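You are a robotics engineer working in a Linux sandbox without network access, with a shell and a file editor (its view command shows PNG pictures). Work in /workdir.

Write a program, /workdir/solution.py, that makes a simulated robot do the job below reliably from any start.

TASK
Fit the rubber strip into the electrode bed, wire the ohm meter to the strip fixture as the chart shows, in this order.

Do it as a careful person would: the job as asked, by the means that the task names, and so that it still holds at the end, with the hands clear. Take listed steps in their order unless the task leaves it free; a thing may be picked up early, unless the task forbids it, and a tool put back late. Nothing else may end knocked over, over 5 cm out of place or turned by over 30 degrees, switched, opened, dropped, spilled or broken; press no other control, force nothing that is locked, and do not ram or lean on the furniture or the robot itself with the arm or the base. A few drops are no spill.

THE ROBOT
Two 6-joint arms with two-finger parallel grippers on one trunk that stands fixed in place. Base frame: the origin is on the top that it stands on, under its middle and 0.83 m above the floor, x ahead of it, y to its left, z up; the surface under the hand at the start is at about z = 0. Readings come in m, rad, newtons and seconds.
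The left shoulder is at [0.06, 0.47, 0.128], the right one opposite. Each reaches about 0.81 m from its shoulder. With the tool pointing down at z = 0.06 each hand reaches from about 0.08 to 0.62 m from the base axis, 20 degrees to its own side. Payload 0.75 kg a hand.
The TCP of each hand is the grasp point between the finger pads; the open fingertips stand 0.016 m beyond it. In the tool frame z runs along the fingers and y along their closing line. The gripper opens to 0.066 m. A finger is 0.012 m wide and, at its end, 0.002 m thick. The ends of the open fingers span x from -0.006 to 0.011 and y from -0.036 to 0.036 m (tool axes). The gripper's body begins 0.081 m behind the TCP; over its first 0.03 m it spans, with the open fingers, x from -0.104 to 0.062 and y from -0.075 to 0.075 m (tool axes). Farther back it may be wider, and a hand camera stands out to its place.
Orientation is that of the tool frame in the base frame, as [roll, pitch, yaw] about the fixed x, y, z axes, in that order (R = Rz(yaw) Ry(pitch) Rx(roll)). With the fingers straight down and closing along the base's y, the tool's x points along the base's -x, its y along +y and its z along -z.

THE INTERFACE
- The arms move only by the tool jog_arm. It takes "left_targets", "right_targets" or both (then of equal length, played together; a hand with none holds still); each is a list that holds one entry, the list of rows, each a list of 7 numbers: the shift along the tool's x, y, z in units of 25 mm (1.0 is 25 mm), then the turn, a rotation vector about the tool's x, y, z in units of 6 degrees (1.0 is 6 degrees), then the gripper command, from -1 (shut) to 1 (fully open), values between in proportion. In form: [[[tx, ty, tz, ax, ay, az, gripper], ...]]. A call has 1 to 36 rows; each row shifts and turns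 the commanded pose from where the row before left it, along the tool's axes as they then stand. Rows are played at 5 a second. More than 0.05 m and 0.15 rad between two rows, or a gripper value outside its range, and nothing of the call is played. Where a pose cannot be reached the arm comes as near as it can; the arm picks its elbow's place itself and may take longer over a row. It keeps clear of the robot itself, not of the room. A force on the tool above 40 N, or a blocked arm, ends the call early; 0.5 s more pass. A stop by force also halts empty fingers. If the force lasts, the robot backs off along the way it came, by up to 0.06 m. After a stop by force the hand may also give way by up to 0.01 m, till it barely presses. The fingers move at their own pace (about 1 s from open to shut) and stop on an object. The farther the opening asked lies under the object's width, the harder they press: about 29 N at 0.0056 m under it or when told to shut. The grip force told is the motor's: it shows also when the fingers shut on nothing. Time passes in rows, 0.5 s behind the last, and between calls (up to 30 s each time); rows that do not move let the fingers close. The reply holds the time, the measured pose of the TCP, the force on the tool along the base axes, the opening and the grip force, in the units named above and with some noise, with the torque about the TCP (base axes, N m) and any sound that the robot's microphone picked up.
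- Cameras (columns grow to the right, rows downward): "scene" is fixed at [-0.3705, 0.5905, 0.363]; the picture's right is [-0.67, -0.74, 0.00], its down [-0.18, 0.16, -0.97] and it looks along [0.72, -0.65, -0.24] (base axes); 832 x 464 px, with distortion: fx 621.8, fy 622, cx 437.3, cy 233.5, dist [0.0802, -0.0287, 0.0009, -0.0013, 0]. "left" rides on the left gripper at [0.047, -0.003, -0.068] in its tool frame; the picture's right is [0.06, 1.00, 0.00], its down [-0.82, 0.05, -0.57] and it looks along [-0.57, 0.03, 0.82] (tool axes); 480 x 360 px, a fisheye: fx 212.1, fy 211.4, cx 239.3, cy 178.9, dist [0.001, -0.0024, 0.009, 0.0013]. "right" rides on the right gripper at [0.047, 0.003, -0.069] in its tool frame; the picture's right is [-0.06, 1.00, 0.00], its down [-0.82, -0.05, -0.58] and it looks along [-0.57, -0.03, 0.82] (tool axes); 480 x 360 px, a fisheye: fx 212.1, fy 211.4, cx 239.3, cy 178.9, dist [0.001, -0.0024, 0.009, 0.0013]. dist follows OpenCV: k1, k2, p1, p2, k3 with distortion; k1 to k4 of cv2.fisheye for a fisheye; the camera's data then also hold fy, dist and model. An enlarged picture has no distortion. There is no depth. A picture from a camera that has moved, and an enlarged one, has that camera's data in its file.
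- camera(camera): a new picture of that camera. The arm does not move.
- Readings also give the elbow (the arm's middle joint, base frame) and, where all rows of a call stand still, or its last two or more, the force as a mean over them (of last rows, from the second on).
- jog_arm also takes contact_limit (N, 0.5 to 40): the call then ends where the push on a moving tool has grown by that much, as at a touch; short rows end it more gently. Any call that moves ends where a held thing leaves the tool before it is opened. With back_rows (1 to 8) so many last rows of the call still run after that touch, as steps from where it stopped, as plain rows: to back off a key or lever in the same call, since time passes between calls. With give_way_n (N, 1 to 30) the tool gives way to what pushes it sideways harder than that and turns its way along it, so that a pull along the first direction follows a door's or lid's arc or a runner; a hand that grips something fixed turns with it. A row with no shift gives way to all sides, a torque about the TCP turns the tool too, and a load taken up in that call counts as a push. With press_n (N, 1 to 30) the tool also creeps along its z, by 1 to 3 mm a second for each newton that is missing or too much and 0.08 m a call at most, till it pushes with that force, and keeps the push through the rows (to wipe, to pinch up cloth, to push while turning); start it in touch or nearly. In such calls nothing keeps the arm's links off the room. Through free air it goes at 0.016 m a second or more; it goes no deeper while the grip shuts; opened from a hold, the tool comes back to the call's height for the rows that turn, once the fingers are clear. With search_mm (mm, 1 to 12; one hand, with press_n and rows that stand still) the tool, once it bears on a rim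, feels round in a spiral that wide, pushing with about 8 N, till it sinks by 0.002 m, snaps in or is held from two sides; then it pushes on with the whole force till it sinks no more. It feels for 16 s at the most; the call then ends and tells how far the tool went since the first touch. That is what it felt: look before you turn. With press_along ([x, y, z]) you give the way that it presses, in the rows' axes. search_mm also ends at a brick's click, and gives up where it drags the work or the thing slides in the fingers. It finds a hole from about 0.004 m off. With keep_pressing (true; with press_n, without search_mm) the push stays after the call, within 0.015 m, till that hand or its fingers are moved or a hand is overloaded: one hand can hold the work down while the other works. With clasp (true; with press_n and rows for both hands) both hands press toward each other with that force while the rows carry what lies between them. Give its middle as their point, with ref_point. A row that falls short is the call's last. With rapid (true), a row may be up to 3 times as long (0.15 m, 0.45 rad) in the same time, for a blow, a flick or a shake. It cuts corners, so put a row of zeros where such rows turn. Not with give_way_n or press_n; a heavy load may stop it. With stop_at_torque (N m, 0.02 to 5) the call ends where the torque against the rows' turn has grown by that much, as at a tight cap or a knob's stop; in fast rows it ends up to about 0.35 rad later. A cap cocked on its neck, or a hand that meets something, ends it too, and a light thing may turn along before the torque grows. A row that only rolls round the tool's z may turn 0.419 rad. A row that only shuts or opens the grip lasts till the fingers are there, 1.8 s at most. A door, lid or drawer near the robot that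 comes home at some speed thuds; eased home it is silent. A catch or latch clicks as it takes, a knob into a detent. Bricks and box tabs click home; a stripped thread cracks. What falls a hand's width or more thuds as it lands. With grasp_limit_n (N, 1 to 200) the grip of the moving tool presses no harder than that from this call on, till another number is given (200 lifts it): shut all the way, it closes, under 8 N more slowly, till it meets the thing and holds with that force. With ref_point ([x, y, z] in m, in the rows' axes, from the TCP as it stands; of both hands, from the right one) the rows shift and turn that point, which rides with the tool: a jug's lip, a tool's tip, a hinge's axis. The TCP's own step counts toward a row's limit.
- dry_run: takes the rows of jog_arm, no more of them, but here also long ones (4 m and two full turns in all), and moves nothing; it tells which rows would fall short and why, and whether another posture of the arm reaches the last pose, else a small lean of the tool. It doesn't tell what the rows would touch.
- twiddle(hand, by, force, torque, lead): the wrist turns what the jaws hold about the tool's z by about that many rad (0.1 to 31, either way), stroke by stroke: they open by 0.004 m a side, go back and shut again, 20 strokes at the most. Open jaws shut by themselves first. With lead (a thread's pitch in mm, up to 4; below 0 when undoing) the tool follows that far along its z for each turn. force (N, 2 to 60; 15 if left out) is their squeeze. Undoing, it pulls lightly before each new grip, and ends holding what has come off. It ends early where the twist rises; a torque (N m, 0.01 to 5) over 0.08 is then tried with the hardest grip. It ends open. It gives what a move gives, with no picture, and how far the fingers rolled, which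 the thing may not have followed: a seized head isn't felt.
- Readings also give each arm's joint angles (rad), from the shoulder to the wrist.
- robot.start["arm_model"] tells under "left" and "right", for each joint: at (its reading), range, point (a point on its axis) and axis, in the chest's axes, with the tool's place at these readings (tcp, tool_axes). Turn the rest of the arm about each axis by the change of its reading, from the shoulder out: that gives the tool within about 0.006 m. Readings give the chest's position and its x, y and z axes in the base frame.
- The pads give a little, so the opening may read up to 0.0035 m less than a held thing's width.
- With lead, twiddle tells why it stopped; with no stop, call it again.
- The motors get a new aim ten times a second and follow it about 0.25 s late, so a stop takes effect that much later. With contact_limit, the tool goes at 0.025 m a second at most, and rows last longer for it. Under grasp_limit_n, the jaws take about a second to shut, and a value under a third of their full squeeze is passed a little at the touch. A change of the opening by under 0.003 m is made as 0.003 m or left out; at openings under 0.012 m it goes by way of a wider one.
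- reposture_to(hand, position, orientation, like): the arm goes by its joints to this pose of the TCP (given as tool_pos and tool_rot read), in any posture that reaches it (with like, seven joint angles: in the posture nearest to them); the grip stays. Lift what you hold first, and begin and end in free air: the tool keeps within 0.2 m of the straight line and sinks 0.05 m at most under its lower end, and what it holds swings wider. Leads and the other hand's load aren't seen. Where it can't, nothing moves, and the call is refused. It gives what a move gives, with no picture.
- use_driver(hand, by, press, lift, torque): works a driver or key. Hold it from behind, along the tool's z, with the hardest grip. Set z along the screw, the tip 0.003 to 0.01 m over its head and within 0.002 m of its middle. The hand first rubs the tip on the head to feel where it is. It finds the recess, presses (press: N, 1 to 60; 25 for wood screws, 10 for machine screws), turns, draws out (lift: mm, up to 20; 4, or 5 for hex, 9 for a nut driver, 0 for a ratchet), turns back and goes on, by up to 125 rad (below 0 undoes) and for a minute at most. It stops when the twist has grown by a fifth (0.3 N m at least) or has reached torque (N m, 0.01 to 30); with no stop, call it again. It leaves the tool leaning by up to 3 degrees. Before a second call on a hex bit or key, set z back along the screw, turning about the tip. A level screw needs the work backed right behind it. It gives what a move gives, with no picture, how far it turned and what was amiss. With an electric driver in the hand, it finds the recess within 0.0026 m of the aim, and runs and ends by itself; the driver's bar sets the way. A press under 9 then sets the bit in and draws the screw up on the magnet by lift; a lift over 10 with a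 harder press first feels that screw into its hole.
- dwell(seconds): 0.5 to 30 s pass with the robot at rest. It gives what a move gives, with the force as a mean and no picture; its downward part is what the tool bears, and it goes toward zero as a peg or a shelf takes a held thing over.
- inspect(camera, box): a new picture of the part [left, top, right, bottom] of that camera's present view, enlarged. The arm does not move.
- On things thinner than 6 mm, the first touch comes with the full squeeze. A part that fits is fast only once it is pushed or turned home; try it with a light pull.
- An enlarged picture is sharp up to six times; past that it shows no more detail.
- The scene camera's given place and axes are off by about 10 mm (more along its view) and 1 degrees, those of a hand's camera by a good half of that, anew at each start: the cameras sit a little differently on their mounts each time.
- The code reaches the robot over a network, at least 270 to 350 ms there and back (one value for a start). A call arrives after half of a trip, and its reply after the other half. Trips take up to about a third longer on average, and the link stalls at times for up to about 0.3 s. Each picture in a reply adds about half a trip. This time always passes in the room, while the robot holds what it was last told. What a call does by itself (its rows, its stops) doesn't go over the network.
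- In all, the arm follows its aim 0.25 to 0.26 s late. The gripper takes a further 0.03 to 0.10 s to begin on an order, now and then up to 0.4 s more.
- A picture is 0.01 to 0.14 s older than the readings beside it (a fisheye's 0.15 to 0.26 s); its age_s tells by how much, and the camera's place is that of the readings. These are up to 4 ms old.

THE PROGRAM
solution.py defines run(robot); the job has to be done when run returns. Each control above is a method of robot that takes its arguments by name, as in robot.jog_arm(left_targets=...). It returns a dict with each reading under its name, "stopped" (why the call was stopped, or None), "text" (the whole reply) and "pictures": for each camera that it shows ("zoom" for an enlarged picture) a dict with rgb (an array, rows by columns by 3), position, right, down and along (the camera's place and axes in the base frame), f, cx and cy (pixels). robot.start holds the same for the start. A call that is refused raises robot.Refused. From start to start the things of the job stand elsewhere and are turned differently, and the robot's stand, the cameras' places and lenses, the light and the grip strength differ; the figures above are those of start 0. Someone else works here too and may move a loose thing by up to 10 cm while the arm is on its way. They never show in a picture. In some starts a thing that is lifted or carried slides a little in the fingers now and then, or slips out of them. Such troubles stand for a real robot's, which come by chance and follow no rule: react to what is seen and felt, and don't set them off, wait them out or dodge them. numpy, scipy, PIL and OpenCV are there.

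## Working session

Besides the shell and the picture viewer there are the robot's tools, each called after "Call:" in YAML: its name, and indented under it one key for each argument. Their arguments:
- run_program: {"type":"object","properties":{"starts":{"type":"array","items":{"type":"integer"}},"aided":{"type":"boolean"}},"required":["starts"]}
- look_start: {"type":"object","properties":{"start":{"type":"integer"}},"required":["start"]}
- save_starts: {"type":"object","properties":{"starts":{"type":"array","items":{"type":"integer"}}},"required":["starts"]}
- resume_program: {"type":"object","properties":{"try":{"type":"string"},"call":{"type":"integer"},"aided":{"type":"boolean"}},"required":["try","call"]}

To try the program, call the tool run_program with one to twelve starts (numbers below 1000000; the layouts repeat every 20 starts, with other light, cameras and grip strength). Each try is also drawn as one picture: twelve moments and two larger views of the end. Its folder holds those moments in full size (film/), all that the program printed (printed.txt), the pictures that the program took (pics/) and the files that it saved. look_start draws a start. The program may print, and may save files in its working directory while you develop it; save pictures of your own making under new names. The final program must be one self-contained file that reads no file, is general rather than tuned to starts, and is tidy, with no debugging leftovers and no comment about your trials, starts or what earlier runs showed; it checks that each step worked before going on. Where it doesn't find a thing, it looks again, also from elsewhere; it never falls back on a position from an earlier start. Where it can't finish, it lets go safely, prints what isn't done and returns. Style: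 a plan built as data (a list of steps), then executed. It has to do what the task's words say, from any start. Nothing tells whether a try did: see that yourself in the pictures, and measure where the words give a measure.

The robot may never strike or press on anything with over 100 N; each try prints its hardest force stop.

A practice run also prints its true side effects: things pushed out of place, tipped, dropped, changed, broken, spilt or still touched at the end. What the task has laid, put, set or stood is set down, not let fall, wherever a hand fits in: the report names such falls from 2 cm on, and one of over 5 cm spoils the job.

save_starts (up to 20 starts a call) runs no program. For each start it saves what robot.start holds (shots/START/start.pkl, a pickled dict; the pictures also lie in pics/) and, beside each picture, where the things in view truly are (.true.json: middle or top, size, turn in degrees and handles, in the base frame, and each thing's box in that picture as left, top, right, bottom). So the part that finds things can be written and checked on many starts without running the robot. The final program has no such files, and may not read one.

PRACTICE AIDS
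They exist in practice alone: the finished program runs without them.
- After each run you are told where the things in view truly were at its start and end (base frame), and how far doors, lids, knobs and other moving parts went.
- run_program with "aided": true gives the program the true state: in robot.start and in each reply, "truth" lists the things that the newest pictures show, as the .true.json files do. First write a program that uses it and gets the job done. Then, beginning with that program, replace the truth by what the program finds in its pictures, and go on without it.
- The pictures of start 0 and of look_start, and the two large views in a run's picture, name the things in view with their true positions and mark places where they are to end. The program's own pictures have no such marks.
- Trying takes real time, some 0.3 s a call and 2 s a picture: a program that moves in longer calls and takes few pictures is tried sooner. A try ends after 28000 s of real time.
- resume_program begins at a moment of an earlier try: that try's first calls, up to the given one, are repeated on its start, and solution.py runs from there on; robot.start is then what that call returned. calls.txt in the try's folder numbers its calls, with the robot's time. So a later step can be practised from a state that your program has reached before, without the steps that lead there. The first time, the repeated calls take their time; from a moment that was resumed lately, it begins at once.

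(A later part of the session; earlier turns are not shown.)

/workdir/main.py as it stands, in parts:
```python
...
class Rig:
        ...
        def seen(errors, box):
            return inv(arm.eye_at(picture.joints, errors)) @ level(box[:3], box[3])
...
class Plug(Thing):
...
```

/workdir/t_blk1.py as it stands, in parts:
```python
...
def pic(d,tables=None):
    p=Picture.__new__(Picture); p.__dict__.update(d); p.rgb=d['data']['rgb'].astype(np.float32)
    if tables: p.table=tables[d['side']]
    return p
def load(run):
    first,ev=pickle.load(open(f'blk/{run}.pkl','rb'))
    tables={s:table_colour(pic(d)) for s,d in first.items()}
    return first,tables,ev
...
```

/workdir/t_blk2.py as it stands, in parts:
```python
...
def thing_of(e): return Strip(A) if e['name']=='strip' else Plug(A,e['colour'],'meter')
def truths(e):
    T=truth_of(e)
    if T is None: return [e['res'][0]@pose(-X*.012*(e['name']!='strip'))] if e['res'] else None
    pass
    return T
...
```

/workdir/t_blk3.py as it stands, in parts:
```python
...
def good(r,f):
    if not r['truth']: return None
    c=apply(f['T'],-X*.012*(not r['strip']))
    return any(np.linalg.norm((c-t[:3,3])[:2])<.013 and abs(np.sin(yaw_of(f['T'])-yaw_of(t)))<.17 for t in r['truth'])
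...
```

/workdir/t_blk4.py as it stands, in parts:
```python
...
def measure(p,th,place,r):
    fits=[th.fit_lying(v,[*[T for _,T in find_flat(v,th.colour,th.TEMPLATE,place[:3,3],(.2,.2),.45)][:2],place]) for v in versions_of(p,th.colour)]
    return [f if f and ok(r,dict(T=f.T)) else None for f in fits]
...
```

```bash
cd /workdir && cat p6_arm.py
```

```text
# ---------------------------------------------------------------- arms

JOINTS = [0, 1, 3, 4, 5, 6]  # the readings' third joint is fixed
FULL_OPENING = 0.066


class Chain:
    """An arm's kinematics as its motors know it."""

    def __init__(self, start, side):
        model, chest = start["arm_model"][side], np.array(start["chest position"])
        self.zero = np.array(model["at"])[JOINTS]
        self.low, self.high = np.array(model["range"])[JOINTS].T
        self.points = np.array(model["point"])[JOINTS] + chest
        self.axes = unit(np.array(model["axis"])[JOINTS])
        self.tool = pose(model["tcp"] + chest, squared(np.array(model["tool_axes"]).T))

    def forward(self, joints):
        """The tool's pose, and its Jacobian in the base's axes."""
        T, points, axes = np.eye(4), [], []
        for point, axis, angle in zip(self.points, self.axes, joints - self.zero):
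            points.append(apply(T, point))
            axes.append(T[:3, :3] @ axis)
            R = turn(axis * angle)
            T = T @ pose(point - R @ point, R)
        T = T @ self.tool
        return T, np.c_[np.cross(axes, T[:3, 3] - points), axes].T

    def solve(self, goal, joints):
        for _ in range(60):
            T, jacobian = self.forward(joints)
            miss = np.r_[goal[:3, 3] - T[:3, 3], turn_vector(goal[:3, :3] @ T[:3, :3].T)]
            if np.abs(miss).max() < 1e-5:
                return joints
            step = np.linalg.solve(jacobian.T @ jacobian + 1e-6 * np.eye(6), jacobian.T @ miss)
            joints = joints + step * min(1.0, 0.3 / np.abs(step).max())
        raise Trouble("a pose is out of reach")


def read_pose(reply, side):
    return pose(reply[side + "_tool_pos"], Rotation.from_euler("xyz", reply[side + "_tool_rot"]).as_matrix())


class Arm:
    """One arm. Its poses are true ones: `errors` holds what its readings are off by."""

    # joint offsets, shift of the arm's foot, shift and turn of the camera on its mount
    ERRORS = np.r_[np.array([1, 0.6, 1, 4, 4, 5]) * DEG, [5 * MM] * 3, [2 * MM] * 3, [0.5 * DEG] * 3]
    LAG = np.array([2.0, 12.0, 5.5, 5.0, 4.0, 2.0]) * 1e-3  # friction holds each joint this far behind its aim
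    STIFFNESS = np.array([67.0, 230.0, 270.0, 75.0, 190.0, 7.5])  # N m per rad

    def __init__(self, start, side):
        self.side, self.sign = side, 1 if side == "left" else -1
        self.chain = Chain(start, side)
        self.lens = Picture(start["pictures"][side])
        self.read_mount = inv(read_pose(start, side)) @ self.lens.read_eye
        self.mount, self.table = self.read_mount, None
        self.errors = np.zeros(len(self.ERRORS))
        self.note(start)
        self.home, self.aim, self.grip = self.joints, read_pose(start, side), 1.0
        self.slack = np.zeros(6)  # the aim that would leave each joint just where it is, less its reading

    def note(self, reply):
        joints = np.array(reply[self.side + "_joint angles"])[JOINTS]
        T, jacobian = self.chain.forward(joints)
        self.joints = joints + np.linalg.pinv(jacobian[:3]) @ (reply[self.side + "_tool_pos"] - T[:3, 3])
        self.opening = reply[self.side + "_opening"]
        self.force = np.array(reply[self.side + "_contact_force"])

    def eye_at(self, joints, errors):
        flange = shifted(self.chain.forward(joints + errors[:6])[0], errors[6:9])
        return flange @ self.mount @ step_pose(errors[9:])

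    def tool_at(self, joints):
        return self.eye_at(joints, self.errors) @ inv(self.mount)

    @property
    def tool(self):
        return self.tool_at(self.joints)

    def joints_for(self, tool, seed):
        flange = tool @ self.mount @ inv(step_pose(self.errors[9:])) @ inv(self.mount)
        return self.chain.solve(shifted(flange, -self.errors[6:9]), seed + self.errors[:6]) - self.errors[:6]

    def set_opening(self, opening):
        self.grip = float(np.clip(2 * opening / FULL_OPENING - 1, -1, 1))

    def posture(self, tool):
        """The joints for a pose, with the wrist's roll within half a turn."""
        joints = self.joints_for(tool, self.home)
        return np.r_[joints[:5], wrap(joints[5])]

    def reaches(self, tool):
        """Whether the arm gets to this pose, and somewhat above and beyond it."""
        beyond = shifted(tool, 0.025 * unit((tool[:3, 3] - self.chain.points[0]) * [1, 1, 0]) + 0.04 * Z)
        try:
            joints, _ = self.posture(tool), self.posture(beyond)
        except Trouble:
            return False
        return min((joints - self.chain.low).min(), (self.chain.high - joints).min()) > 2 * DEG

    def rows_for(self, start, goal, pace):
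        swing = np.linalg.norm(step_between(start, goal)[3:])
        if swing > 1.0:
            swing = max(swing, np.abs(self.posture(goal) - self.posture(start)).max())
        return int(max(np.linalg.norm(goal[:3, 3] - start[:3, 3]) / pace, swing / min(0.11, 6 * pace))) + 1

    def route(self, goals, counts):
        """The joints, row by row, along straight lines through these poses. Wide turns go the wrist's way round."""
        path, T = [self.joints], self.tool
        for goal, count in zip(goals, counts):
            swing, first = turn_vector(T[:3, :3].T @ goal[:3, :3]), path[-1]
            wide = np.linalg.norm(swing) > 2.0
            last = self.posture(goal) if wide else None
            for share in np.arange(1, count + 1) / count:
                axes = self.tool_at(first + share * (last - first))[:3, :3] if wide else T[:3, :3] @ turn(share * swing)
                path.append(self.joints_for(pose(T[:3, 3] + share * (goal - T)[:3, 3], axes), path[-1]))
            T = goal

    def aims_for(self, path):
        """What to ask of the motors so that, in spite of friction, the joints follow a path."""
        aims, lead = [], np.zeros(6)
        for before, joints in zip(path, path[1:]):
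            moving = np.abs(joints - before) > 4e-4
            lead = np.where(moving, np.sign(joints - before), lead)
            aims.append(joints + self.slack + lead * self.LAG)
        return aims

    def run_up(self, start, near, end):
        """Aims that draw back to one pose and pass through the next two with every joint sliding one way.

        Friction then errs in the same way each time. Also gives the joints that are meant at the end.
        """
        start, near, end = (self.joints_for(T, self.joints) for T in (start, near, end))
        way = np.sign(end - start)
        start = near - way * np.maximum(np.abs(near - start), 0.004)
        lead = self.slack + way * self.LAG
        back = self.slack - way * self.LAG
        forth = [*np.linspace(start, near, 4), *np.linspace(near, end, 3)[1:], end]
        return [start + back] * 2 + [joints + lead for joints in forth], end

    def strain(self, point, force):
        """How far each joint's aim has to lead for the hand to press with this force at that point."""
        _, jacobian = self.chain.forward(self.joints + self.errors[:6])
        return jacobian.T @ np.r_[force, np.cross(point - self.tool[:3, 3], force)] / self.STIFFNESS

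    def rows_to(self, aims, rapid=False):
        rows = []
        for joints in np.clip(aims, self.chain.low + 0.5 * DEG, self.chain.high - 0.5 * DEG):
            step = step_between(self.aim, self.chain.forward(joints)[0])
            length = max(np.linalg.norm(step[:3]) / 0.048, np.linalg.norm(step[3:]) / 0.145)
            count = int(length / (3 if rapid else 1)) + 1
            start = self.aim
            for k in range(1, count + 1):
                part = step_between(self.aim, start @ step_pose(step * k / count))
                rows.append([*map(float, part[:3] / 0.025), *map(float, part[3:] / (6 * DEG)), self.grip])
                self.aim = self.aim @ step_pose(part)
        return rows

    def still_rows(self, count):
        return [[0.0] * 6 + [self.grip]] * count

    def learn_slack(self, path):
        """Update the slack from where a free move along this path came to rest."""
        behind = self.chain.solve(self.aim, self.joints) - self.joints
        moved, last = self.joints - path[0], path[-1] - path[max(0, len(path) - 3)]
        sliding = (np.abs(moved) > 1.5e-3) & (np.abs(last) > 4e-4)
        gain = np.clip(0.4 + np.abs(path[-1] - path[0]).max() * 3, 0.4, 1.0)
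        slid, stuck = behind - np.sign(last) * self.LAG, np.clip(self.slack, behind - self.LAG, behind + self.LAG)
        self.slack = self.slack + np.where(sliding, gain * (slid - self.slack), 0.7 * (stuck - self.slack))

    def veil(self):
        """For each finger, three planes through the camera that bound its outline."""
        planes = []
        for side in (1, -1):
            outline = apply(inv(self.mount), finger_outline(self.opening, side))
            normals = unit(np.cross(outline[:-1], outline[1:]))
            within = outline[[0, 3]].mean(0)
            planes.append(-normals * np.sign(normals @ within)[:, None])
        return planes


class Rig:
    """Both arms, their cameras, and what is known of the arms' errors and of the boxes' places."""

    VIEW_NOISE = spread(0.7, 0.25)  # what the error model leaves unexplained in a camera's pose

    def __init__(self, robot):
        self.robot = robot
        self.left, self.right = self.arms = [Arm(robot.start, side) for side in ("left", "right")]
        self.boxes = {"fixture": np.zeros(4), "meter": np.zeros(4)}  # x, y, z, yaw
        self.snaps = 0  # how often a plug has been heard to snap in
        box_spread = [0, 0, 0.3 * MM, 0]
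        self.cov = np.diag(np.r_[Arm.ERRORS, Arm.ERRORS, box_spread, box_spread] ** 2)

    # ---- moving

    def note(self, reply):
        for arm in self.arms:
            arm.note(reply)
        self.snaps += "snap" in str(reply.get("heard"))
        return reply

    def play(self, rows, may_stop=False, **options):
        """Play rows, given per arm, in as few calls as they fit in."""
        length = max(map(len, rows.values()))
        rows = {arm: own + arm.still_rows(length - len(own)) for arm, own in rows.items()}
        for first in range(0, length, 36):
            targets = {arm.side + "_targets": [own[first:first + 36]] for arm, own in rows.items()}
            reply = self.note(self.robot.jog_arm(**targets, **options))
            if reply["stopped"]:
                for arm in self.arms:
                    arm.aim = read_pose(reply, arm.side)
                if may_stop:
                    return
                raise Trouble(reply["stopped"])
            if "out of reach" in reply["text"]:
                self.note(self.robot.dwell(seconds=0.5))
                for arm in rows:
                    arm.aim = arm.chain.forward(arm.joints + arm.slack)[0]
                raise Trouble("a move has fallen short")

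    def move(self, goals, pace=0.03, rest=2):
        """Move arms in step, each through as many poses; pace is the longest way in a row."""
        counts = np.max([[arm.rows_for(*leg, pace) for leg in zip([arm.tool, *poses], poses)]
                         for arm, poses in goals.items()], 0)
        paths = {arm: arm.route(poses, counts) for arm, poses in goals.items()}
        self.play({arm: arm.rows_to(arm.aims_for(path)) + arm.still_rows(rest) for arm, path in paths.items()})
        for arm, path in paths.items():
            arm.learn_slack(path)

    def run_up(self, goals, learn=0.0):
        """Each arm runs up through its three poses; learn is the share of the miss that goes into its slack."""
        plans = {arm: arm.run_up(*poses) for arm, poses in goals.items()}
        self.play({arm: arm.rows_to(aims) for arm, (aims, _) in plans.items()})
        for arm, (_, end) in plans.items():
            arm.slack = arm.slack + learn * (end - arm.joints)

    def ease(self, arms):
        """Let these arms stop pushing."""
        self.play({arm: arm.rows_to([arm.joints + arm.slack]) + arm.still_rows(1) for arm in arms})

    def set_jaws(self, openings):
        for arm, opening in openings.items():
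            arm.set_opening(opening)
        self.play({arm: arm.still_rows(4) for arm in openings})

    # ---- looking

    def look(self, arm, points=None, margin=8):
        """A picture from this hand; enlarged on these points if any are given."""
        if points is None:
            data = self.robot.camera(camera=arm.side)["pictures"][arm.side]
        else:
            uv = arm.lens.project(apply(inv(arm.tool @ arm.mount), points))
            size = np.array([arm.lens.width, arm.lens.height])
            half = np.clip(np.ptp(uv, axis=0).max() / 2 + margin, 40, 150)
            middle = np.clip((uv.min(0) + uv.max(0)) / 2, half, size - half)
            box = [int(v) for v in np.r_[middle - half, middle + half]]
            data = self.robot.inspect(camera=arm.side, box=box)["pictures"]["zoom"]
        picture = Picture(data)
        picture.joints = arm.chain.solve(picture.read_eye @ inv(arm.read_mount), arm.joints)
        picture.eye = arm.eye_at(picture.joints, arm.errors)
        picture.veil, picture.table = arm.veil(), arm.table
        return picture

    def box(self, name):
        return level(self.boxes[name][:3], self.boxes[name][3])

    def expect_box(self, arm, picture, name):
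        """Where a box should lie in the camera's frame, and how that depends on all that is estimated."""
        def seen(errors, box):
            return inv(arm.eye_at(picture.joints, errors)) @ level(box[:3], box[3])
        count, box = len(Arm.ERRORS), self.boxes[name]
        T, jacobian = seen(arm.errors, box), np.zeros((6, len(self.cov)))
        for k, nudge in enumerate(1e-5 * np.eye(count)):
            jacobian[:, self.arms.index(arm) * count + k] = step_between(T, seen(arm.errors + nudge, box)) / 1e-5
        for k, nudge in enumerate(1e-5 * np.eye(4)):
            column = 2 * count + 4 * list(self.boxes).index(name) + k
            jacobian[:, column] = step_between(T, seen(arm.errors, box + nudge)) / 1e-5
        return T, jacobian, jacobian @ self.cov @ jacobian.T + self.VIEW_NOISE

    def correct(self, picture, arm, step, jacobian, cov, remaining):
        """A Kalman update from a fit that moved an expected pose by step and left that covariance."""
        gain = self.cov @ jacobian.T @ np.linalg.inv(cov)
        change = gain @ step
        self.cov = self.cov - gain @ (cov - remaining) @ gain.T
        count = len(Arm.ERRORS)
        for k, each in enumerate(self.arms):
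            each.errors = each.errors + change[k * count:(k + 1) * count]
        for k, name in enumerate(self.boxes):
            self.boxes[name] = self.boxes[name] + change[2 * count + 4 * k:][:4]
        picture.eye = arm.eye_at(picture.joints, arm.errors)

    def doubt(self, name, shift_mm, turn_deg):
        """Allow for a box having moved."""
        first = 2 * len(Arm.ERRORS) + 4 * list(self.boxes).index(name)
        self.cov[first:first + 4, first:first + 4] += np.diag([shift_mm * MM, shift_mm * MM, 0, turn_deg * DEG]) ** 2

    def first_sight(self, arm, picture, name, T):
        """Take in a box that was found, at T in the camera's frame, with nothing to go by."""
        found = picture.eye @ T
        self.boxes[name] = np.r_[found[:2, 3], 0, yaw_of(found)]
        self.doubt(name, 100, 20)
        expected, jacobian, cov = self.expect_box(arm, picture, name)
        remaining = np.linalg.inv(np.linalg.inv(cov) + np.linalg.inv(spread(2, 1)))
        step = remaining @ np.linalg.solve(spread(2, 1), step_between(expected, T))
        self.correct(picture, arm, step, jacobian, cov, remaining)

    def sight(self, arm, picture, name, shape=None, least_share=0.5):
        """Fit a known box in a picture and learn from it; gives its pose as this picture shows it, or None."""
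        expected, jacobian, cov = self.expect_box(arm, picture, name)
        fit = fit_shape(picture, whiteness(picture.rgb), shape or box_shape(name), expected, cov)
        if fit.share < least_share or fit.count < 25:
            return None
        self.correct(picture, arm, step_between(expected, fit.T), jacobian, cov, fit.cov)
        return picture.eye @ fit.T

    def find_fingers(self, arm):
        """Measure where the camera sits relative to the fingers."""
        outline = np.vstack([finger_outline(arm.opening, side) for side in (1, -1)])
        picture = self.look(arm, apply(arm.tool, outline), margin=22)
        picture.veil = []
        fit = fit_shape(picture, picture.rgb.mean(-1), fingers_shape(arm.opening), inv(arm.read_mount),
                        spread(5, 0.6))
        if fit.share > 0.75:
            arm.mount = inv(fit.T)
        return fit.share > 0.75
```

```bash
cd /workdir && grep -n -i "review\|draw_out\|jab\|creep\|Setback\|black" runs/041_start901/log.txt | tail -70 | cut -c1-170
```

```text
7:[49 86s] > review right
20:[107 169s]   JAB 33.0 F 14.0  19.0   0.6  -0.2  -0.3   0.4   0.5 [-5.   2.2  0.3] snap 
21:[108 170s]   END yellow plug for the meter jab fast True F 14 depth 19.0 from 5.4
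25:[111 175s]   JAB 33.0 F 14.0  19.6   0.1  -0.8   0.0   0.3  -0.4 [-6.7 -5.   0.3] snap 
26:[112 176s]   END yellow plug for the fixture jab fast True F 14 depth 19.5 from 4.5
28:[115 181s] > review left right
33:[118 183s] > advance_lead black plug for the meter black plug for the fixture
34:[118 183s] > grasp black plug for the meter black plug for the fixture
36:[127 201s] > aim_plugs black plug for the meter black plug for the fixture
40:[136 220s] > push black plug for the meter  -3.6   0.2  -0.6  -0.2   0.2   0.1 J3 1.64 roll 0
45:[141 227s]   JAB 33.0 F 14.0  18.1  -1.3   0.2  -0.0   0.5  -0.1 [-5.3  1.5 -2.7]  
46:[142 229s]   END black plug for the meter jab fast False F 14 depth 18.2 from 7.7
47:[142 229s] > pull black plug for the meter  14.0   0.0   0.0   0.0   0.0   0.0 J3 1.60 roll 0
53:[147 236s] > push black plug for the fixture  -0.5   2.1   0.3  -0.0  -0.1   0.1 J3 2.05 roll 0
57:[151 242s]   JAB 33.0 F 14.0  19.5  -0.1  -0.0   0.1   0.3  -0.1 [-5.2 -2.6 -3.8] snap 
58:[152 243s]   END black plug for the fixture jab fast True F 14 depth 19.4 from 6.5
59:[152 243s] > release black plug for the meter black plug for the fixture
60:[155 248s] > review left right
62:[157 250s]   home? black plug for the meter fast True -> True  -3.3   0.0  -0.0   0.0   0.0   0.0 [[0.285, 0.048, 0.032]]
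65:[158 250s]   home? black plug for the fixture fast True -> True   0.6   0.0   0.0   0.0   0.0   0.0 [[0.292, -0.142, 0.032]]
77:[179 291s]   JAB 33.0 F 14.0  19.1  -0.0  -0.5   0.1   0.4   0.2 [-3.1 -2.4 -4.5] snap 
78:[180 292s]   END green plug for the meter jab fast True F 14 depth 19.1 from 5.3
82:[183 297s]   JAB 33.0 F 14.0  16.3   0.7  -2.1  -0.2   0.7  -0.9 [-12.5  -7.4  12.5]  
83:[184 298s]   END green plug for the fixture jab fast False F 14 depth 16.2 from 5.3
97:[203 331s]   JAB 33.0 F 14.0  19.8   0.3  -1.2  -0.4   0.3  -0.2 [-5.6 -0.4 -0.1] snap 
98:[204 332s]   END green plug for the fixture jab fast True F 14 depth 19.8 from 5.5
100:[207 337s] > review left right
103:[209 341s]   home? black plug for the meter fast True -> True  -3.3   0.0  -0.0   0.0   0.0   0.0 [[0.285, 0.048, 0.032]]
107:[210 341s]   home? black plug for the fixture fast True -> True   0.6  -0.0   0.0   0.0   0.0   0.0 [[0.292, -0.143, 0.032]]
120:[232 384s]   JAB 33.0 F 14.0  19.8  -0.6  -1.2   0.3   0.4   0.0 [-6.7  5.1  4.7] snap 
121:[233 385s]   END red plug for the meter jab fast True F 14 depth 19.7 from 5.9
125:[236 390s]   JAB 33.0 F 14.0  19.7   0.4  -0.6   0.1   0.3  -0.4 [-5.1  0.   4.3] snap 
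126:[237 391s]   END red plug for the fixture jab fast True F 14 depth 19.7 from 5.2
128:[240 396s] > review left right
132:[242 398s]   home? black plug for the meter fast True -> False  -3.7   0.0  -0.0   0.0   0.0   0.0 [[0.285, 0.048, 0.032]]
137:[243 398s]   home? black plug for the fixture fast True -> True   0.5   0.0   0.0   0.0   0.0   0.0 [[0.292, -0.142, 0.032]]
138:[245 402s]   home? black plug for the meter fast True -> False  -3.6   0.0  -0.0   0.0   0.0   0.0 [[0.285, 0.048, 0.032]]
139:[245 402s] PRINT Setback: not right home: black plug for the meter
140:[246 405s] > advance_lead black plug for the meter
141:[246 405s] > grasp black plug for the meter
144:[252 420s] > pull black plug for the meter  14.0  -0.0   0.0   0.0   0.0   0.0 J3 1.62 roll 0
149:[257 427s] > aim_plugs black plug for the meter
153:[264 440s] > push black plug for the meter  -2.8  -0.4   0.6   0.0   0.2  -0.2 J3 1.65 roll 0
156:[267 445s]   JAB 33.0 F 14.0  19.3  -0.5  -1.0   0.3   0.2   0.4 [-4.6  1.   3.4] snap 
157:[268 446s]   END black plug for the meter jab fast True F 14 depth 19.4 from 5.9
158:[268 446s] > release black plug for the meter
159:[271 451s] > review left right
163:[273 454s]   home? black plug for the meter fast True -> True  -0.2   0.0   0.0   0.0   0.0   0.0 [[0.289, 0.047, 0.032]]
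168:[274 454s]   home? black plug for the fixture fast True -> True   0.5   0.0   0.0   0.0   0.0   0.0 [[0.292, -0.142, 0.032]]
181:[296 500s]   JAB 33.0 F 14.0  19.5   0.0  -0.6  -0.0  -0.2   0.6 [-6.8  4.1  8.9] snap 
182:[297 501s]   END blue plug for the meter jab fast True F 14 depth 19.5 from 4.2
186:[300 506s]   JAB 33.0 F 14.0  19.5   0.5  -0.9   0.1   0.3  -0.2 [-3.6  0.7  3.4] snap 
187:[301 507s]   END blue plug for the fixture jab fast True F 14 depth 19.4 from 5.3
189:[304 512s] > review left right
194:[306 514s]   home? black plug for the meter fast True -> True  -0.3   0.0   0.0   0.0   0.0   0.0 [[0.289, 0.047, 0.032]]
200:[307 514s]   home? black plug for the fixture fast True -> True   0.5   0.0   0.0   0.0   0.0   0.0 [[0.292, -0.142, 0.032]]
```

```bash
cd /workdir && sed -n 40,60p runs/041_start901/log.txt | cut -c1-150; echo; sed -n 140,158p runs/041_start901/log.txt | cut -c1-150; echo; cat dbg.py | head -150
```

```text
[136 220s] > push black plug for the meter  -3.6   0.2  -0.6  -0.2   0.2   0.1 J3 1.64 roll 0
[137 221s]   F  0.0 goal  3.0   1.7  -1.1  -0.5  -0.2   0.2   0.2 [-1.9  5.7  0.4]  
[138 223s]   F  3.0 goal  4.5   1.7  -0.9  -0.5  -0.2   0.1   0.3 [-5.7  0.4  4.7]  
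[139 224s]   F  6.0 goal  4.5   1.7  -0.6  -0.6  -0.1   0.1   0.2 [-9.   3.8  2.3]  
[140 226s]   F  9.0 goal  4.5   7.7   0.5   0.2   0.1  -0.4  -0.5 [-4.4 -3.6 -3.5]  
[141 227s]   JAB 33.0 F 14.0  18.1  -1.3   0.2  -0.0   0.5  -0.1 [-5.3  1.5 -2.7]  
[142 229s]   END black plug for the meter jab fast False F 14 depth 18.2 from 7.7
[142 229s] > pull black plug for the meter  14.0   0.0   0.0   0.0   0.0   0.0 J3 1.60 roll 0
[143 230s]   F  0.0 goal  9.0  13.0   0.7   0.1   0.3  -0.2   0.1 [ 4.4 -7.9 -5.7]  
[144 232s]   F  3.0 goal  8.0  13.0   0.5   0.3   0.2  -0.4   0.1 [ 7.  -8.7 -4.3]  
[145 233s]   F  6.0 goal  8.0  13.0   0.3   0.4   0.1  -0.4  -0.0 [11.1 -8.5 -5.5]  
[146 234s]   F  9.0 goal  8.0  12.6   0.2   0.4  -0.4  -0.3  -0.2 [15.1 -8.6 -5.1]  
[147 236s]   F 12.0 goal  7.6  10.8   1.0   0.5   0.1  -0.0  -0.6 [14.1 -5.8 -3.9]  
[147 236s] > push black plug for the fixture  -0.5   2.1   0.3  -0.0  -0.1   0.1 J3 2.05 roll 0
[148 237s]   F  0.0 goal  3.0   2.6   0.7  -0.2   0.0   0.0  -0.0 [-3.7 -3.3  4.4]  
[149 239s]   F  3.0 goal  4.5   2.8   0.6  -0.9   0.0   0.5   0.1 [-6.9 -4.1  5.2]  
[150 240s]   F  6.0 goal  4.5   6.5   0.4  -0.0   0.4  -0.0   0.1 [-5.5  2.5 -0.4]  
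[151 242s]   JAB 33.0 F 14.0  19.5  -0.1  -0.0   0.1   0.3  -0.1 [-5.2 -2.6 -3.8] snap 
[152 243s]   END black plug for the fixture jab fast True F 14 depth 19.4 from 6.5
[152 243s] > release black plug for the meter black plug for the fixture
[155 248s] > review left right

[246 405s] > advance_lead black plug for the meter
[246 405s] > grasp black plug for the meter
[250 415s]   run_up left [ 2.59 -1.34  0.6 ] F [-0.2 -0.4  2.2]
[251 418s]   run_up left [ 0.37 -0.61  1.41] F [ 0.1 -0.6  2.5]
[252 420s] > pull black plug for the meter  14.0  -0.0   0.0   0.0   0.0   0.0 J3 1.62 roll 0
[253 421s]   F  0.0 goal  9.0  14.0   0.6  -0.1   0.4  -0.2  -0.5 [  5.8 -12.3  -3.9]  
[254 423s]   F  3.0 goal  9.0  14.0   0.7   0.2   0.2  -0.3  -0.1 [ 8.7 -8.4 -2.1]  
[255 424s]   F  6.0 goal  9.0   8.3   0.4   0.1  -0.0   0.2   0.9 [ 4.7 -2.9  0. ]  
[256 425s]   F  3.0 goal  3.3  -5.8  -3.3  -1.0  -0.0   0.4  -0.9 [ 1.8 -6.1 -1.5]  
[257 427s] > aim_plugs black plug for the meter
[261 434s]   run_up left [-0.29 -0.85  0.64] F [-1.9  4.6  0.4]
[263 438s]   run_up left [-0.55  0.98 -0.39] F [-0.3  5.8  0.3]
[264 440s]   run_up left [-0.28 -0.25  0.69] F [-1.7  6.1  0.8]
[264 440s] > push black plug for the meter  -2.8  -0.4   0.6   0.0   0.2  -0.2 J3 1.65 roll 0
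[265 442s]   F  0.0 goal  3.0   2.3  -0.5  -0.1  -0.4  -0.0  -0.1 [-2.4  6.4  1.4]  
[266 443s]   F  3.0 goal  4.5   5.9   0.0   0.5  -0.4  -0.1   0.1 [-5.2  7.1  2.1]  
[267 445s]   JAB 33.0 F 14.0  19.3  -0.5  -1.0   0.3   0.2   0.4 [-4.6  1.   3.4] snap 
[268 446s]   END black plug for the meter jab fast True F 14 depth 19.4 from 5.9
[268 446s] > release black plug for the meter

"""practice wrapper: logs every call and draws every fit"""
import sys, pickle, os, time, cv2, numpy as np
sys.path.insert(0,'/workdir')
import main as M
from dev import Rec
np.set_printoptions(precision=2,suppress=True,linewidth=200)
LOG=None; NF=[0]; CLOCK=[0,0]
def log(*a):
    global LOG
    if LOG is None: LOG=open('log.txt','w')
    print(f'[{CLOCK[1]} {CLOCK[0]:.0f}s]',*a,file=LOG,flush=True)
def overlay(pic,shape,T,text='',sc=1):
    im=pic.rgb[...,::-1].astype(np.uint8); im=cv2.resize(im,None,fx=sc,fy=sc,interpolation=cv2.INTER_CUBIC)
    E=M.edges_in_view(pic,shape,T)
    for u in pic.project(M.apply(T,E[:,:3])): cv2.circle(im,tuple(int(v) for v in ((u+.5)*sc-.5)*16),14,(255,0,255),-1,cv2.LINE_AA,4)
    im=im[::-1,::-1].copy(); cv2.putText(im,text,(25,14),0,.45,(0,255,0),1); return im
_fit=M.fit_shape
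def fit_shape(pic,tone,shape,expected,cov,*a,**k):
    f=_fit(pic,tone,shape,expected,cov,*a,**k); NF[0]+=1
    os.makedirs('fits',exist_ok=True); name=shape.__qualname__.split('.')[0]; d=M.step_between(expected,f.T)
    cv2.imwrite(f'fits/{NF[0]:03d}_{name}.jpg',overlay(pic,shape,f.T,f'{NF[0]} c{CLOCK[1]} {f.share:.2f} {f.count}'))
    open('fits/index.txt','w' if NF[0]==1 else 'a').write(f'{NF[0]:03d}_{name}.jpg {CLOCK[1]} {f.share:.2f} {f.count}\n')
    if not os.path.exists('/workdir/quiet'): log(f'  fit {NF[0]} {name} share {f.share:.2f} n {f.count} d',d[:3]*1000,d[3:]/M.DEG,'sd',np.sqrt(np.diag(f.cov))[:3]*1000,np.sqrt(np.diag(f.cov))[3:]/M.DEG)
    return f
class Rec2(Rec):
    def __getattr__(s,n):
        fn=Rec.__getattr__(s,n)
        def call(**k):
            r=fn(**k); CLOCK[1]+=1; CLOCK[0]=r.get('clock',CLOCK[0]); s.last=r
            if 'truth' in r: s.truth=r['truth']
            extra=[l for l in r['text'].split('\n') if n not in('camera','inspect') and not l.startswith(('clock','left_','right_','chest','left joints','right joints'))]
            extra=[l for l in extra if not l.startswith(('stops so far','heard: snap'))]
            if r.get('stopped') and 'blocked' in r['stopped']: pass
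            elif extra or r.get('stopped'): log('  !',n,extra)
            return r
        return call
def hook(robot):
    M.fit_shape=fit_shape; r=Rec2(robot); r.truth=robot.start.get('truth'); return r
def keep(job,name,**more):
    rig=job.rig; saved=dict(rig.__dict__)
    rig.__dict__={k:v for k,v in saved.items() if k!='robot' and not callable(v)}
    pickle.dump(({k:v for k,v in job.__dict__.items() if not callable(v)},more,CLOCK[1]),open(name+'.pkl','wb'))
    rig.__dict__=saved
    log('checkpoint',name,CLOCK[1]); print('checkpoint',name,CLOCK[1])
def restore(robot,path):
    d,more,n=pickle.load(open(path,'rb')); job=M.Job.__new__(M.Job); job.__dict__.update(d); job.rig.robot=robot; CLOCK[1]=n
    return job,more
SHOTS=[]
def shot(rig,arm,tag,pts=None,**more):
    pic=rig.look(arm,pts); os.makedirs('sh',exist_ok=True)
    pickle.dump(dict(pic=pic,mount=arm.mount,opening=arm.opening,truth=rig.robot.truth,**more),open(f'sh/{CLOCK[1]:03d}_{tag}.pkl','wb'))
    cv2.imwrite(f'sh/{CLOCK[1]:03d}_{tag}.jpg',pic.rgb[::-1,::-1,::-1].astype(np.uint8))
    return pic
def tr(robot,n): return [(t.get('centre',t.get('top')),t['yaw'],t.get('tilt')) for t in (robot.truth or []) if n in t['name']]
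def trace(job):
    import builtins
    M.print=lambda *a: (log('PRINT',*a),builtins.print(*a))
    def wrap(name,after=None,before=True):
        f=getattr(job,name)
        def g(*a,**k):
            if before: log('>',name,*[getattr(x,'name',getattr(x,'side',x)) for y in a for x in (y if isinstance(y,(list,dict,set)) else [y]) if not isinstance(x,np.ndarray)])
            r=f(*a,**k)
            if after: after(r,*a)
            return r
        setattr(job,name,g)
    for n in 'search grasp aim_strip nest_strip advance_lead aim_plugs release review find_boxes rest_for'.split():
        if hasattr(job,n): wrap(n)
    F6=lambda v:' '.join('%5.1f'%x for x in np.r_[v[:3]*1000,v[3:]/M.DEG])
    P=M.Push; stroke=P.stroke; init=P.__init__; jab=P.jab
    def pinit(s,rig,plug,socket,*a):
        init(s,rig,plug,socket,*a); s.s0=socket; log('> push' if s.way>0 else '> pull',plug.name,F6(step_between(socket,plug.carried@M.pose(M.X*M.PIN))),'J3 %.2f'%plug.arm.joints[2],'roll %.0f'%(M.turn_vector(plug.seat[:3,:3])[0]/M.DEG))
    def pstroke(s,stages):
        stroke(s,stages); r=s.rig.robot.last; s.F=stages[0][1]
        log('  F %4.1f goal %4.1f'%stages[1][::-1] if stages[0][0]<25 else '  JAB %4.1f F %4.1f'%stages[0],F6(step_between(s.s0,s.plug.carried@M.pose(M.X*M.PIN))),s.arm.force,r.get('heard') or '',(r['stopped'] or '')[28:60])
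    def pjab(s,*a):
        d=s.depth; jab(s,*a); log('  END',s.plug.name,getattr(s,'tag','jab'),'fast',s.plug.fast,'F',getattr(s,'F',0),'depth %.1f'%s.depth,'from %.1f'%d)
    P.__init__,P.stroke,P.jab=pinit,pstroke,pjab
    wrap('review',lambda r,*a: log('  boxes',*[f'{n} {b[:2]*1000} {b[3]/M.DEG:.1f}' for n,b in job.rig.boxes.items()]),False)
    for t in job.things:
        def review(pic,seat,t=t,f=t.review):
            was=t.fast; f(pic,seat); v=step_between(seat,t.place) if t.place is not None else np.full(6,np.nan)
            near=[x for x in (job.rig.robot.truth or []) if (t.colour+' plug' if t is not job.strip else 'rubber strip')==x['name'] and 'centre' in x and np.linalg.norm(np.array(x['centre'])-seat[:3,3])<.04]
            log('  home?',t.name,'fast',was,'->',t.home,F6(v),[x['centre'] for x in near])
            os.makedirs('rev',exist_ok=True); fn=f'rev/{CLOCK[1]:03d}.pkl'
            if not os.path.exists(fn):
                q=M.copy(pic); q.rgb=None; pickle.dump((q,job.rig.robot.truth),open(fn,'wb'))
            with open(fn,'ab') as o: pickle.dump((t.name,t.colour,seat,was),o)
        t.review=review
    ru=job.rig.run_up
    def run_up(goals,*a):
        ru(goals,*a); log('  run_up',*[f'{arm.side} {(arm.tool-g[2])[:3,3]*1000} F {arm.force}' for arm,g in goals.items()])
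    job.rig.run_up=run_up
from main import step_between
def whole(robot):
    import traceback
    robot=hook(robot); init=M.Job.__init__
    def traced(job,r): init(job,r); trace(job)
    M.Job.__init__=traced
    try: M.run(robot)
    except Exception: log(traceback.format_exc()); print('CRASH',traceback.format_exc()[-300:])
```

```bash
cd /workdir && cat t_915.py; echo ------; cat t_blk4.py; ls blk blk2 | head -20; ls blk | wc -l; grep -n "def darkness" -A14 p4_things.py; grep -n "def tone_of" -A16 p4_things.py; grep -n "def versions_of" -A16 p4_things.py
```

```text
import sys; sys.path.insert(0,'/workdir')
import numpy as np, main as M, pickle
from replay import Replay, End
np.set_printoptions(precision=1,suppress=True,linewidth=200)
robot=Replay('041_start915',116); job=M.Job(robot)
fit=M.Thing.fit
def tfit(s,picture,guesses,*a):
    f=fit(s,picture,guesses,*a)
    if robot.n==116:
        g=fit(s,picture,guesses,0,0,a[2])
        print(len(guesses),'guesses',guesses[0][0][:3,3]*1000,'->',bool(f),g and (g.T[:3,3]*1000,round(g.share,2),g.count))
        if f:
            face,_=picture.flatten(f.T@M.pose(s.FACE[0]),s.FACE[1],.001); print('   dark',M.darkness(face,picture.table).mean(),'may lie',job.may_lie_at(s,f.T))
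    return f
M.Thing.fit=tfit
try:
    for name,*step in M.PLAN: job.carry_out(*step)
except End: pass
------
"""new measure() on recorded close looks"""
from t_blk1 import *
from t_blk2 import thing_of,truths
from t_blk3 import good,ok
def measure(p,th,place,r):
    fits=[th.fit_lying(v,[*[T for _,T in find_flat(v,th.colour,th.TEMPLATE,place[:3,3],(.2,.2),.45)][:2],place]) for v in versions_of(p,th.colour)]
    return [f if f and ok(r,dict(T=f.T)) else None for f in fits]
for run in sys.argv[1:]:
    first,tables,ev=load(run); s=run[-3:]; n={}
    for e in ev:
        if e['colour']!='black': continue
        th=thing_of(e); r=dict(strip=e['name']=='strip',truth=truths(e) if e['op']=='measure' or e['truth'] else None,boxes=e['boxes']); p=pic(e['pic'],tables)
        key=e['op'],e['name']; n[key]=n.get(key,0)+1
        if n[key]>(1 if e['op']=='spot' else 4) or (run[:3]=='035' and e['call']>140): continue
        if e['op']=='spot':
            if not r['truth']:
                m=[x for x in ev if x['op']=='measure' and x['name']==e['name'] and x['res']]
                r['truth']=truths(m[-1]) if m else None
            s+=' ['
            for v in versions_of(p,'black'):
                g=[k for k,(sc,T) in enumerate(find_flat(v,'black',th.TEMPLATE,e['middle'],(e['size'],)*2,.45)) if good(r,dict(T=T))]
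                s+=str(g[0]) if g else '-'
            s+=']'
        else:
            fits=measure(p,th,e['place'],r)
            s+=' '+e['name'][0]+'/'.join('%.2f%s'%(f.share,'' if good(r,dict(T=f.T)) else '!') if f else '-' for f in fits)
    print(s,flush=True)
blk:
030_start203.pkl
030_start207.pkl
030_start209.pkl
030_start211.pkl
030_start213.pkl
030_start214.pkl
030_start216.pkl
030_start219.pkl
031_start300.pkl
031_start301.pkl
031_start302.pkl
031_start304.pkl
031_start305.pkl
031_start306.pkl
031_start308.pkl
031_start310.pkl
031_start312.pkl
031_start315.pkl
031_start317.pkl
33
98:def darkness(rgb, table):
99-    return np.clip((1.7 - rgb.mean(-1) / table.mean()) / 0.4, 0, 1)
100-
101-
102-def likeness(rgb, colour, grain, table):
103-    """How much each pixel of a flattened picture looks like this colour, from 0 to 1."""
104-    hue, saturation, value = cv2.split(cv2.cvtColor(rgb, cv2.COLOR_RGB2HSV))
105-    if colour == "black":
106-        around = cv2.medianBlur(value.astype(np.uint8), 2 * int(0.03 / grain) + 1) + 1.0
107-        grey = np.clip((0.5 - saturation) / 0.15, 0, 1)
108-        return np.clip((1 - value / around) / 0.4, 0, 1) * grey * darkness(rgb, table)
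109-    off = np.abs((hue - COLOURS[colour][0] + 180) % 360 - 180)
110-    return np.clip((24 - off) / 8, 0, 1) * np.clip((saturation - 0.3) / 0.2, 0, 1) * (value > 30)
111-
112-
73:def tone_of(picture, colour):
74-    return picture.rgb @ np.float32(COLOURS[colour][1])
75-
76-
77-def table_colour(picture):
78-    """The table is the darkest part of what a picture shows at its level."""
79-    flat, seen = picture.flatten(pose(X * 0.4), (0.6, 0.8), 4 * MM)
80-    brightness = flat[seen].mean(1)
81-    return np.median(flat[seen][brightness < np.percentile(brightness, 25)], 0)
82-
83-
84-def redness(rgb):
85-    return (rgb[..., 0] - rgb[..., 1]) / (rgb.mean(-1) + 1)
86-
87-
88-def versions_of(picture, colour):
89-    """The picture itself. Black things may be no darker than the table: for them also one with its tint lightened."""
88:def versions_of(picture, colour):
89-    """The picture itself. Black things may be no darker than the table: for them also one with its tint lightened."""
90-    if colour != "black":
91-        return [picture]
92-    gain = np.interp(redness(blur(picture.rgb, 1.0)) - redness(picture.table), [-0.055, -0.025], [1, 1.6])
93-    lighter = copy(picture)
94-    lighter.rgb = np.minimum(picture.rgb * np.float32(gain)[..., None], 255)
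95-    return [picture, lighter]
96-
97-
98-def darkness(rgb, table):
99-    return np.clip((1.7 - rgb.mean(-1) / table.mean()) / 0.4, 0, 1)
100-
101-
102-def likeness(rgb, colour, grain, table):
103-    """How much each pixel of a flattened picture looks like this colour, from 0 to 1."""
104-    hue, saturation, value = cv2.split(cv2.cvtColor(rgb, cv2.COLOR_RGB2HSV))
```

```bash
cd /workdir && cat t_blk1.py t_blk2.py t_blk3.py | head -120; nproc
```

```text
import pickle, glob, main as M, numpy as np, cv2, sys
from main import *
from mont import mont
np.set_printoptions(precision=3,suppress=True,linewidth=200)
def pic(d,tables=None):
    p=Picture.__new__(Picture); p.__dict__.update(d); p.rgb=d['data']['rgb'].astype(np.float32)
    if tables: p.table=tables[d['side']]
    return p
def load(run):
    first,ev=pickle.load(open(f'blk/{run}.pkl','rb'))
    tables={s:table_colour(pic(d)) for s,d in first.items()}
    return first,tables,ev
RUNS=sorted(f[4:-4] for f in glob.glob('blk/*.pkl'))
def truth_of(e):
    """true poses (roughly in my frame) of the things of this kind"""
    t=e['truth']
    if not t: return None
    name='rubber strip' if e['name']=='strip' else e['colour']+' plug'
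    out=[]
    for x in t:
        if x['name']==name:
            yaw=x['yaw']*DEG
            if name!='rubber strip': yaw-=np.pi/2
            out.append(level(np.array(x['centre'])-[0,0,.002],yaw))
    return out
if __name__=='__main__':
  for run in RUNS:
    if run[:3]=='033': continue
    first,tables,ev=load(run); s=run[-3:]
    t=tables['right']; s+=' table %3.0f red %.3f |'%(t.mean(),redness(t))
    for name,K in (('strip',Strip),('black plug for the fixture',Plug)):
        es=[e for e in ev if e['op']=='measure' and e['name']==name and e['pic']['side']=='right' and e['res'] and e['res'][1]>.9]
        for e in es[:2]:
            p=pic(e['pic']); face,_=p.flatten(e['res'][0]@pose(K.FACE[0]),K.FACE[1],MM); c=np.median(face.reshape(-1,3),0)
            s+=' %.2f %6.3f'%(c.mean()/t.mean(),redness(c)-redness(t))
        s+=' |'
    print(s,flush=True)
"""all fits (plain / set off) for black things in recorded close looks, with truth -> blk2/RUN.pkl"""
from t_blk1 import *
import os
os.makedirs('blk2',exist_ok=True)
class A: opening=.02
def thing_of(e): return Strip(A) if e['name']=='strip' else Plug(A,e['colour'],'meter')
def truths(e):
    T=truth_of(e)
    if T is None: return [e['res'][0]@pose(-X*.012*(e['name']!='strip'))] if e['res'] else None
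    pass
    return T
def old_like(rgb,colour,grain,table):
    hue, saturation, value = cv2.split(cv2.cvtColor(rgb, cv2.COLOR_RGB2HSV))
    around = cv2.medianBlur(value.astype(np.uint8), 2 * int(0.03 / grain) + 1) + 1.0
    return np.clip((1 - value / around) / 0.4, 0, 1) * np.clip((0.5 - saturation) / 0.15, 0, 1)
new_like,so=M.likeness,None
def work(p,th,place):
    out=[]
    for var in (0,1):
        M.likeness,M.set_off=(old_like,lambda p,c:p) if var==0 else (new_like,so)
        gs=[T for _,T in find_flat(p,'black',th.TEMPLATE,place[:3,3],(.2,.2),.45)][:2]+[place]
        q=M.set_off(p,'black'); tone=tone_of(q,'black'); fs=[]
        for g in gs:
            f=fit_shape(q,tone,th.shape,inv(p.eye)@g,th.LYING,(2.,4.)[var]); T=p.eye@f.T
            w=th.FACE[1][1]
            face,seen=p.flatten(T@pose(th.FACE[0]),(th.FACE[1][0],w+.028),MM); b=face.mean(-1); n=len(b)
            fs.append(dict(T=T,share=f.share,count=f.count,inside=np.median(b[14:-14])/p.table.mean(),sides=[np.median(b[:8])/p.table.mean(),np.median(b[-8:])/p.table.mean()],
               tint=float(redness(np.median(face[14:-14].reshape(-1,3),0))-redness(p.table))))
            if f.share>.9: break
        out.append(fs)
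    return out
if __name__=='__main__':
    for run in sys.argv[1:]:
        first,tables,ev=load(run); res=[]; seen=[]
        for k,e in enumerate(ev):
            if e['op']!='measure' or e['colour']!='black': continue
            key=np.r_[e['place'][:3,3],e['pic']['eye'][:3,3],e['name']=='strip']
            if any(np.abs(key-o).max()<.008 for o in seen): continue
            seen.append(key)
            res.append(dict(k=k,call=e['call'],strip=e['name']=='strip',truth=truths(e),place=e['place'],eye=e['pic']['eye'],boxes=e['boxes'],fits=work(pic(e['pic'],tables),thing_of(e),e['place'])))
        pickle.dump(res,open(f'blk2/{run}.pkl','wb')); print(run,len(res),flush=True)
import pickle,glob,numpy as np
from main import *
np.set_printoptions(precision=2,suppress=True,linewidth=200)
R=[]
for f in sorted(glob.glob('blk2/*.pkl')):
    for r in pickle.load(open(f,'rb')): r['run']=f[5:-4]; R.append(r)
def floor(r,T):
    for name,(depth,half,height) in BOX_SIZE.items():
        b=r['boxes'][name]; x,y,_=apply(inv(level(b[:3],b[3])),T[:3,3])
        if 0<x<depth and abs(y)<half: return height
    return 0
def good(r,f):
    if not r['truth']: return None
    c=apply(f['T'],-X*.012*(not r['strip']))
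    return any(np.linalg.norm((c-t[:3,3])[:2])<.013 and abs(np.sin(yaw_of(f['T'])-yaw_of(t)))<.17 for t in r['truth'])
def best(fs,least):
    b=None
    for f in fs:
        if f['count']>80 and f['share']>(b['share']+.03 if b else least): b=f
    return b
def ok(r,f): return -.006<f['T'][2,3]-floor(r,f['T'])<.045 and min(np.hypot(f['T'][0,3]-.06,abs(f['T'][1,3])-.47),1)>.13
if __name__=='__main__':
  for strip in (1,0):
    for var in (0,1):
        print('== strip' if strip else '== plug',var)
        rows={True:[],False:[],None:[]}
        for r in R:
            if r['strip']!=strip: continue
            f=best(r['fits'][var],.7)
            if var and (g:=best(r['fits'][0],(.8,.86)[strip])) and ok(r,g): continue
            if f and ok(r,f): rows[good(r,f)].append((r['run'][-3:],r['call'],f))
        for g in (True,False,None):
            a=np.array([[f['share'],f['inside'],f['inside']/min(f['sides']),f['tint']] for *_,f in rows[g]])
            print(g,len(a)); 
            if len(a): print(np.percentile(a,[0,5,25,50,75,95,100],axis=0).T)
        if var or 1:
            for run,call,f in rows[False]:
                if f['share']>(.8 if not var else .72): print('   false',run,call,'%.2f'%f['share'],f['count'],f['T'][:3,3]*1000,'in %.2f rel %.2f tint %.3f'%(f['inside'],f['inside']/min(f['sides']),f['tint']))
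2
```

```bash
cd /workdir && cat > t_blk5.py <<'EOF'
"""shares of true and false lying fits of black plugs, near and far"""
from t_blk1 import *
from t_blk2 import thing_of,truths
from t_blk3 import good,ok
from t_blk4m import measure
Plug.LEAST_SHARE=0.62
for run in sys.argv[1:]:
    first,tables,ev=load(run); seen=[]
    for e in ev:
        if e['colour']!='black' or e['op']!='measure' or e['name']=='strip': continue
        key=np.r_[e['place'][:3,3],e['pic']['eye'][:3,3]]
        if any(np.abs(key-o).max()<.008 for o in seen): continue
        seen.append(key)
        if len(seen)>14: break
        th=thing_of(e); r=dict(strip=False,truth=truths(e),boxes=e['boxes']); p=pic(e['pic'],tables)
        d=np.linalg.norm(e['pic']['eye'][:3,3]-e['place'][:3,3])
        fits=[f for f in measure(p,th,e['place'],r) if f]
        print(run[-3:],e['call'],'near' if d<.15 else 'far',*['%.2f:%s'%(f.share,good(r,dict(T=f.T))) for f in fits],flush=True)
EOF
sed -n 1,7p t_blk4.py > t_blk4m.py
R=$(ls blk | sed 's/.pkl//' | grep -v '^035'); A=$(echo $R | tr ' ' '\n' | awk 'NR%2'); B=$(echo $R | tr ' ' '\n' | awk 'NR%2==0')
(OMP_NUM_THREADS=1 timeout 500 python3 t_blk5.py $A > /tmp/b5a.txt 2>&1 &  OMP_NUM_THREADS=1 timeout 500 python3 t_blk5.py $B > /tmp/b5b.txt 2>&1; wait)
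cat /tmp/b5a.txt /tmp/b5b.txt | python3 -c "
import sys,collections
d=collections.defaultdict(list)
for l in sys.stdin:
    w=l.split()
    if len(w)<3 or w[2] not in('near','far'): print(l.rstrip()); continue
    if len(w)==3: d[w[2],'nofit'].append(0); continue
    b=max(w[3:]); d[w[2],b.split(':')[1]].append(float(b.split(':')[0]))
for k,v in d.items(): print(k,len(v),sorted(v) if k[1]!='nofit' else '')
"
```

```text
('near', 'True') 42 [0.96, 0.97, 0.99, 0.99, 0.99, 0.99, 1.0, 1.0, 1.0, 1.0, 1.0, 1.0, 1.0, 1.0, 1.0, 1.0, 1.0, 1.0, 1.0, 1.0, 1.0, 1.0, 1.0, 1.0, 1.0, 1.0, 1.0, 1.0, 1.0, 1.0, 1.0, 1.0, 1.0, 1.0, 1.0, 1.0, 1.0, 1.0, 1.0, 1.0, 1.0, 1.0]
('near', 'nofit') 2 
('far', 'True') 10 [0.97, 1.0, 1.0, 1.0, 1.0, 1.0, 1.0, 1.0, 1.0, 1.0]
('far', 'nofit') 9 
```

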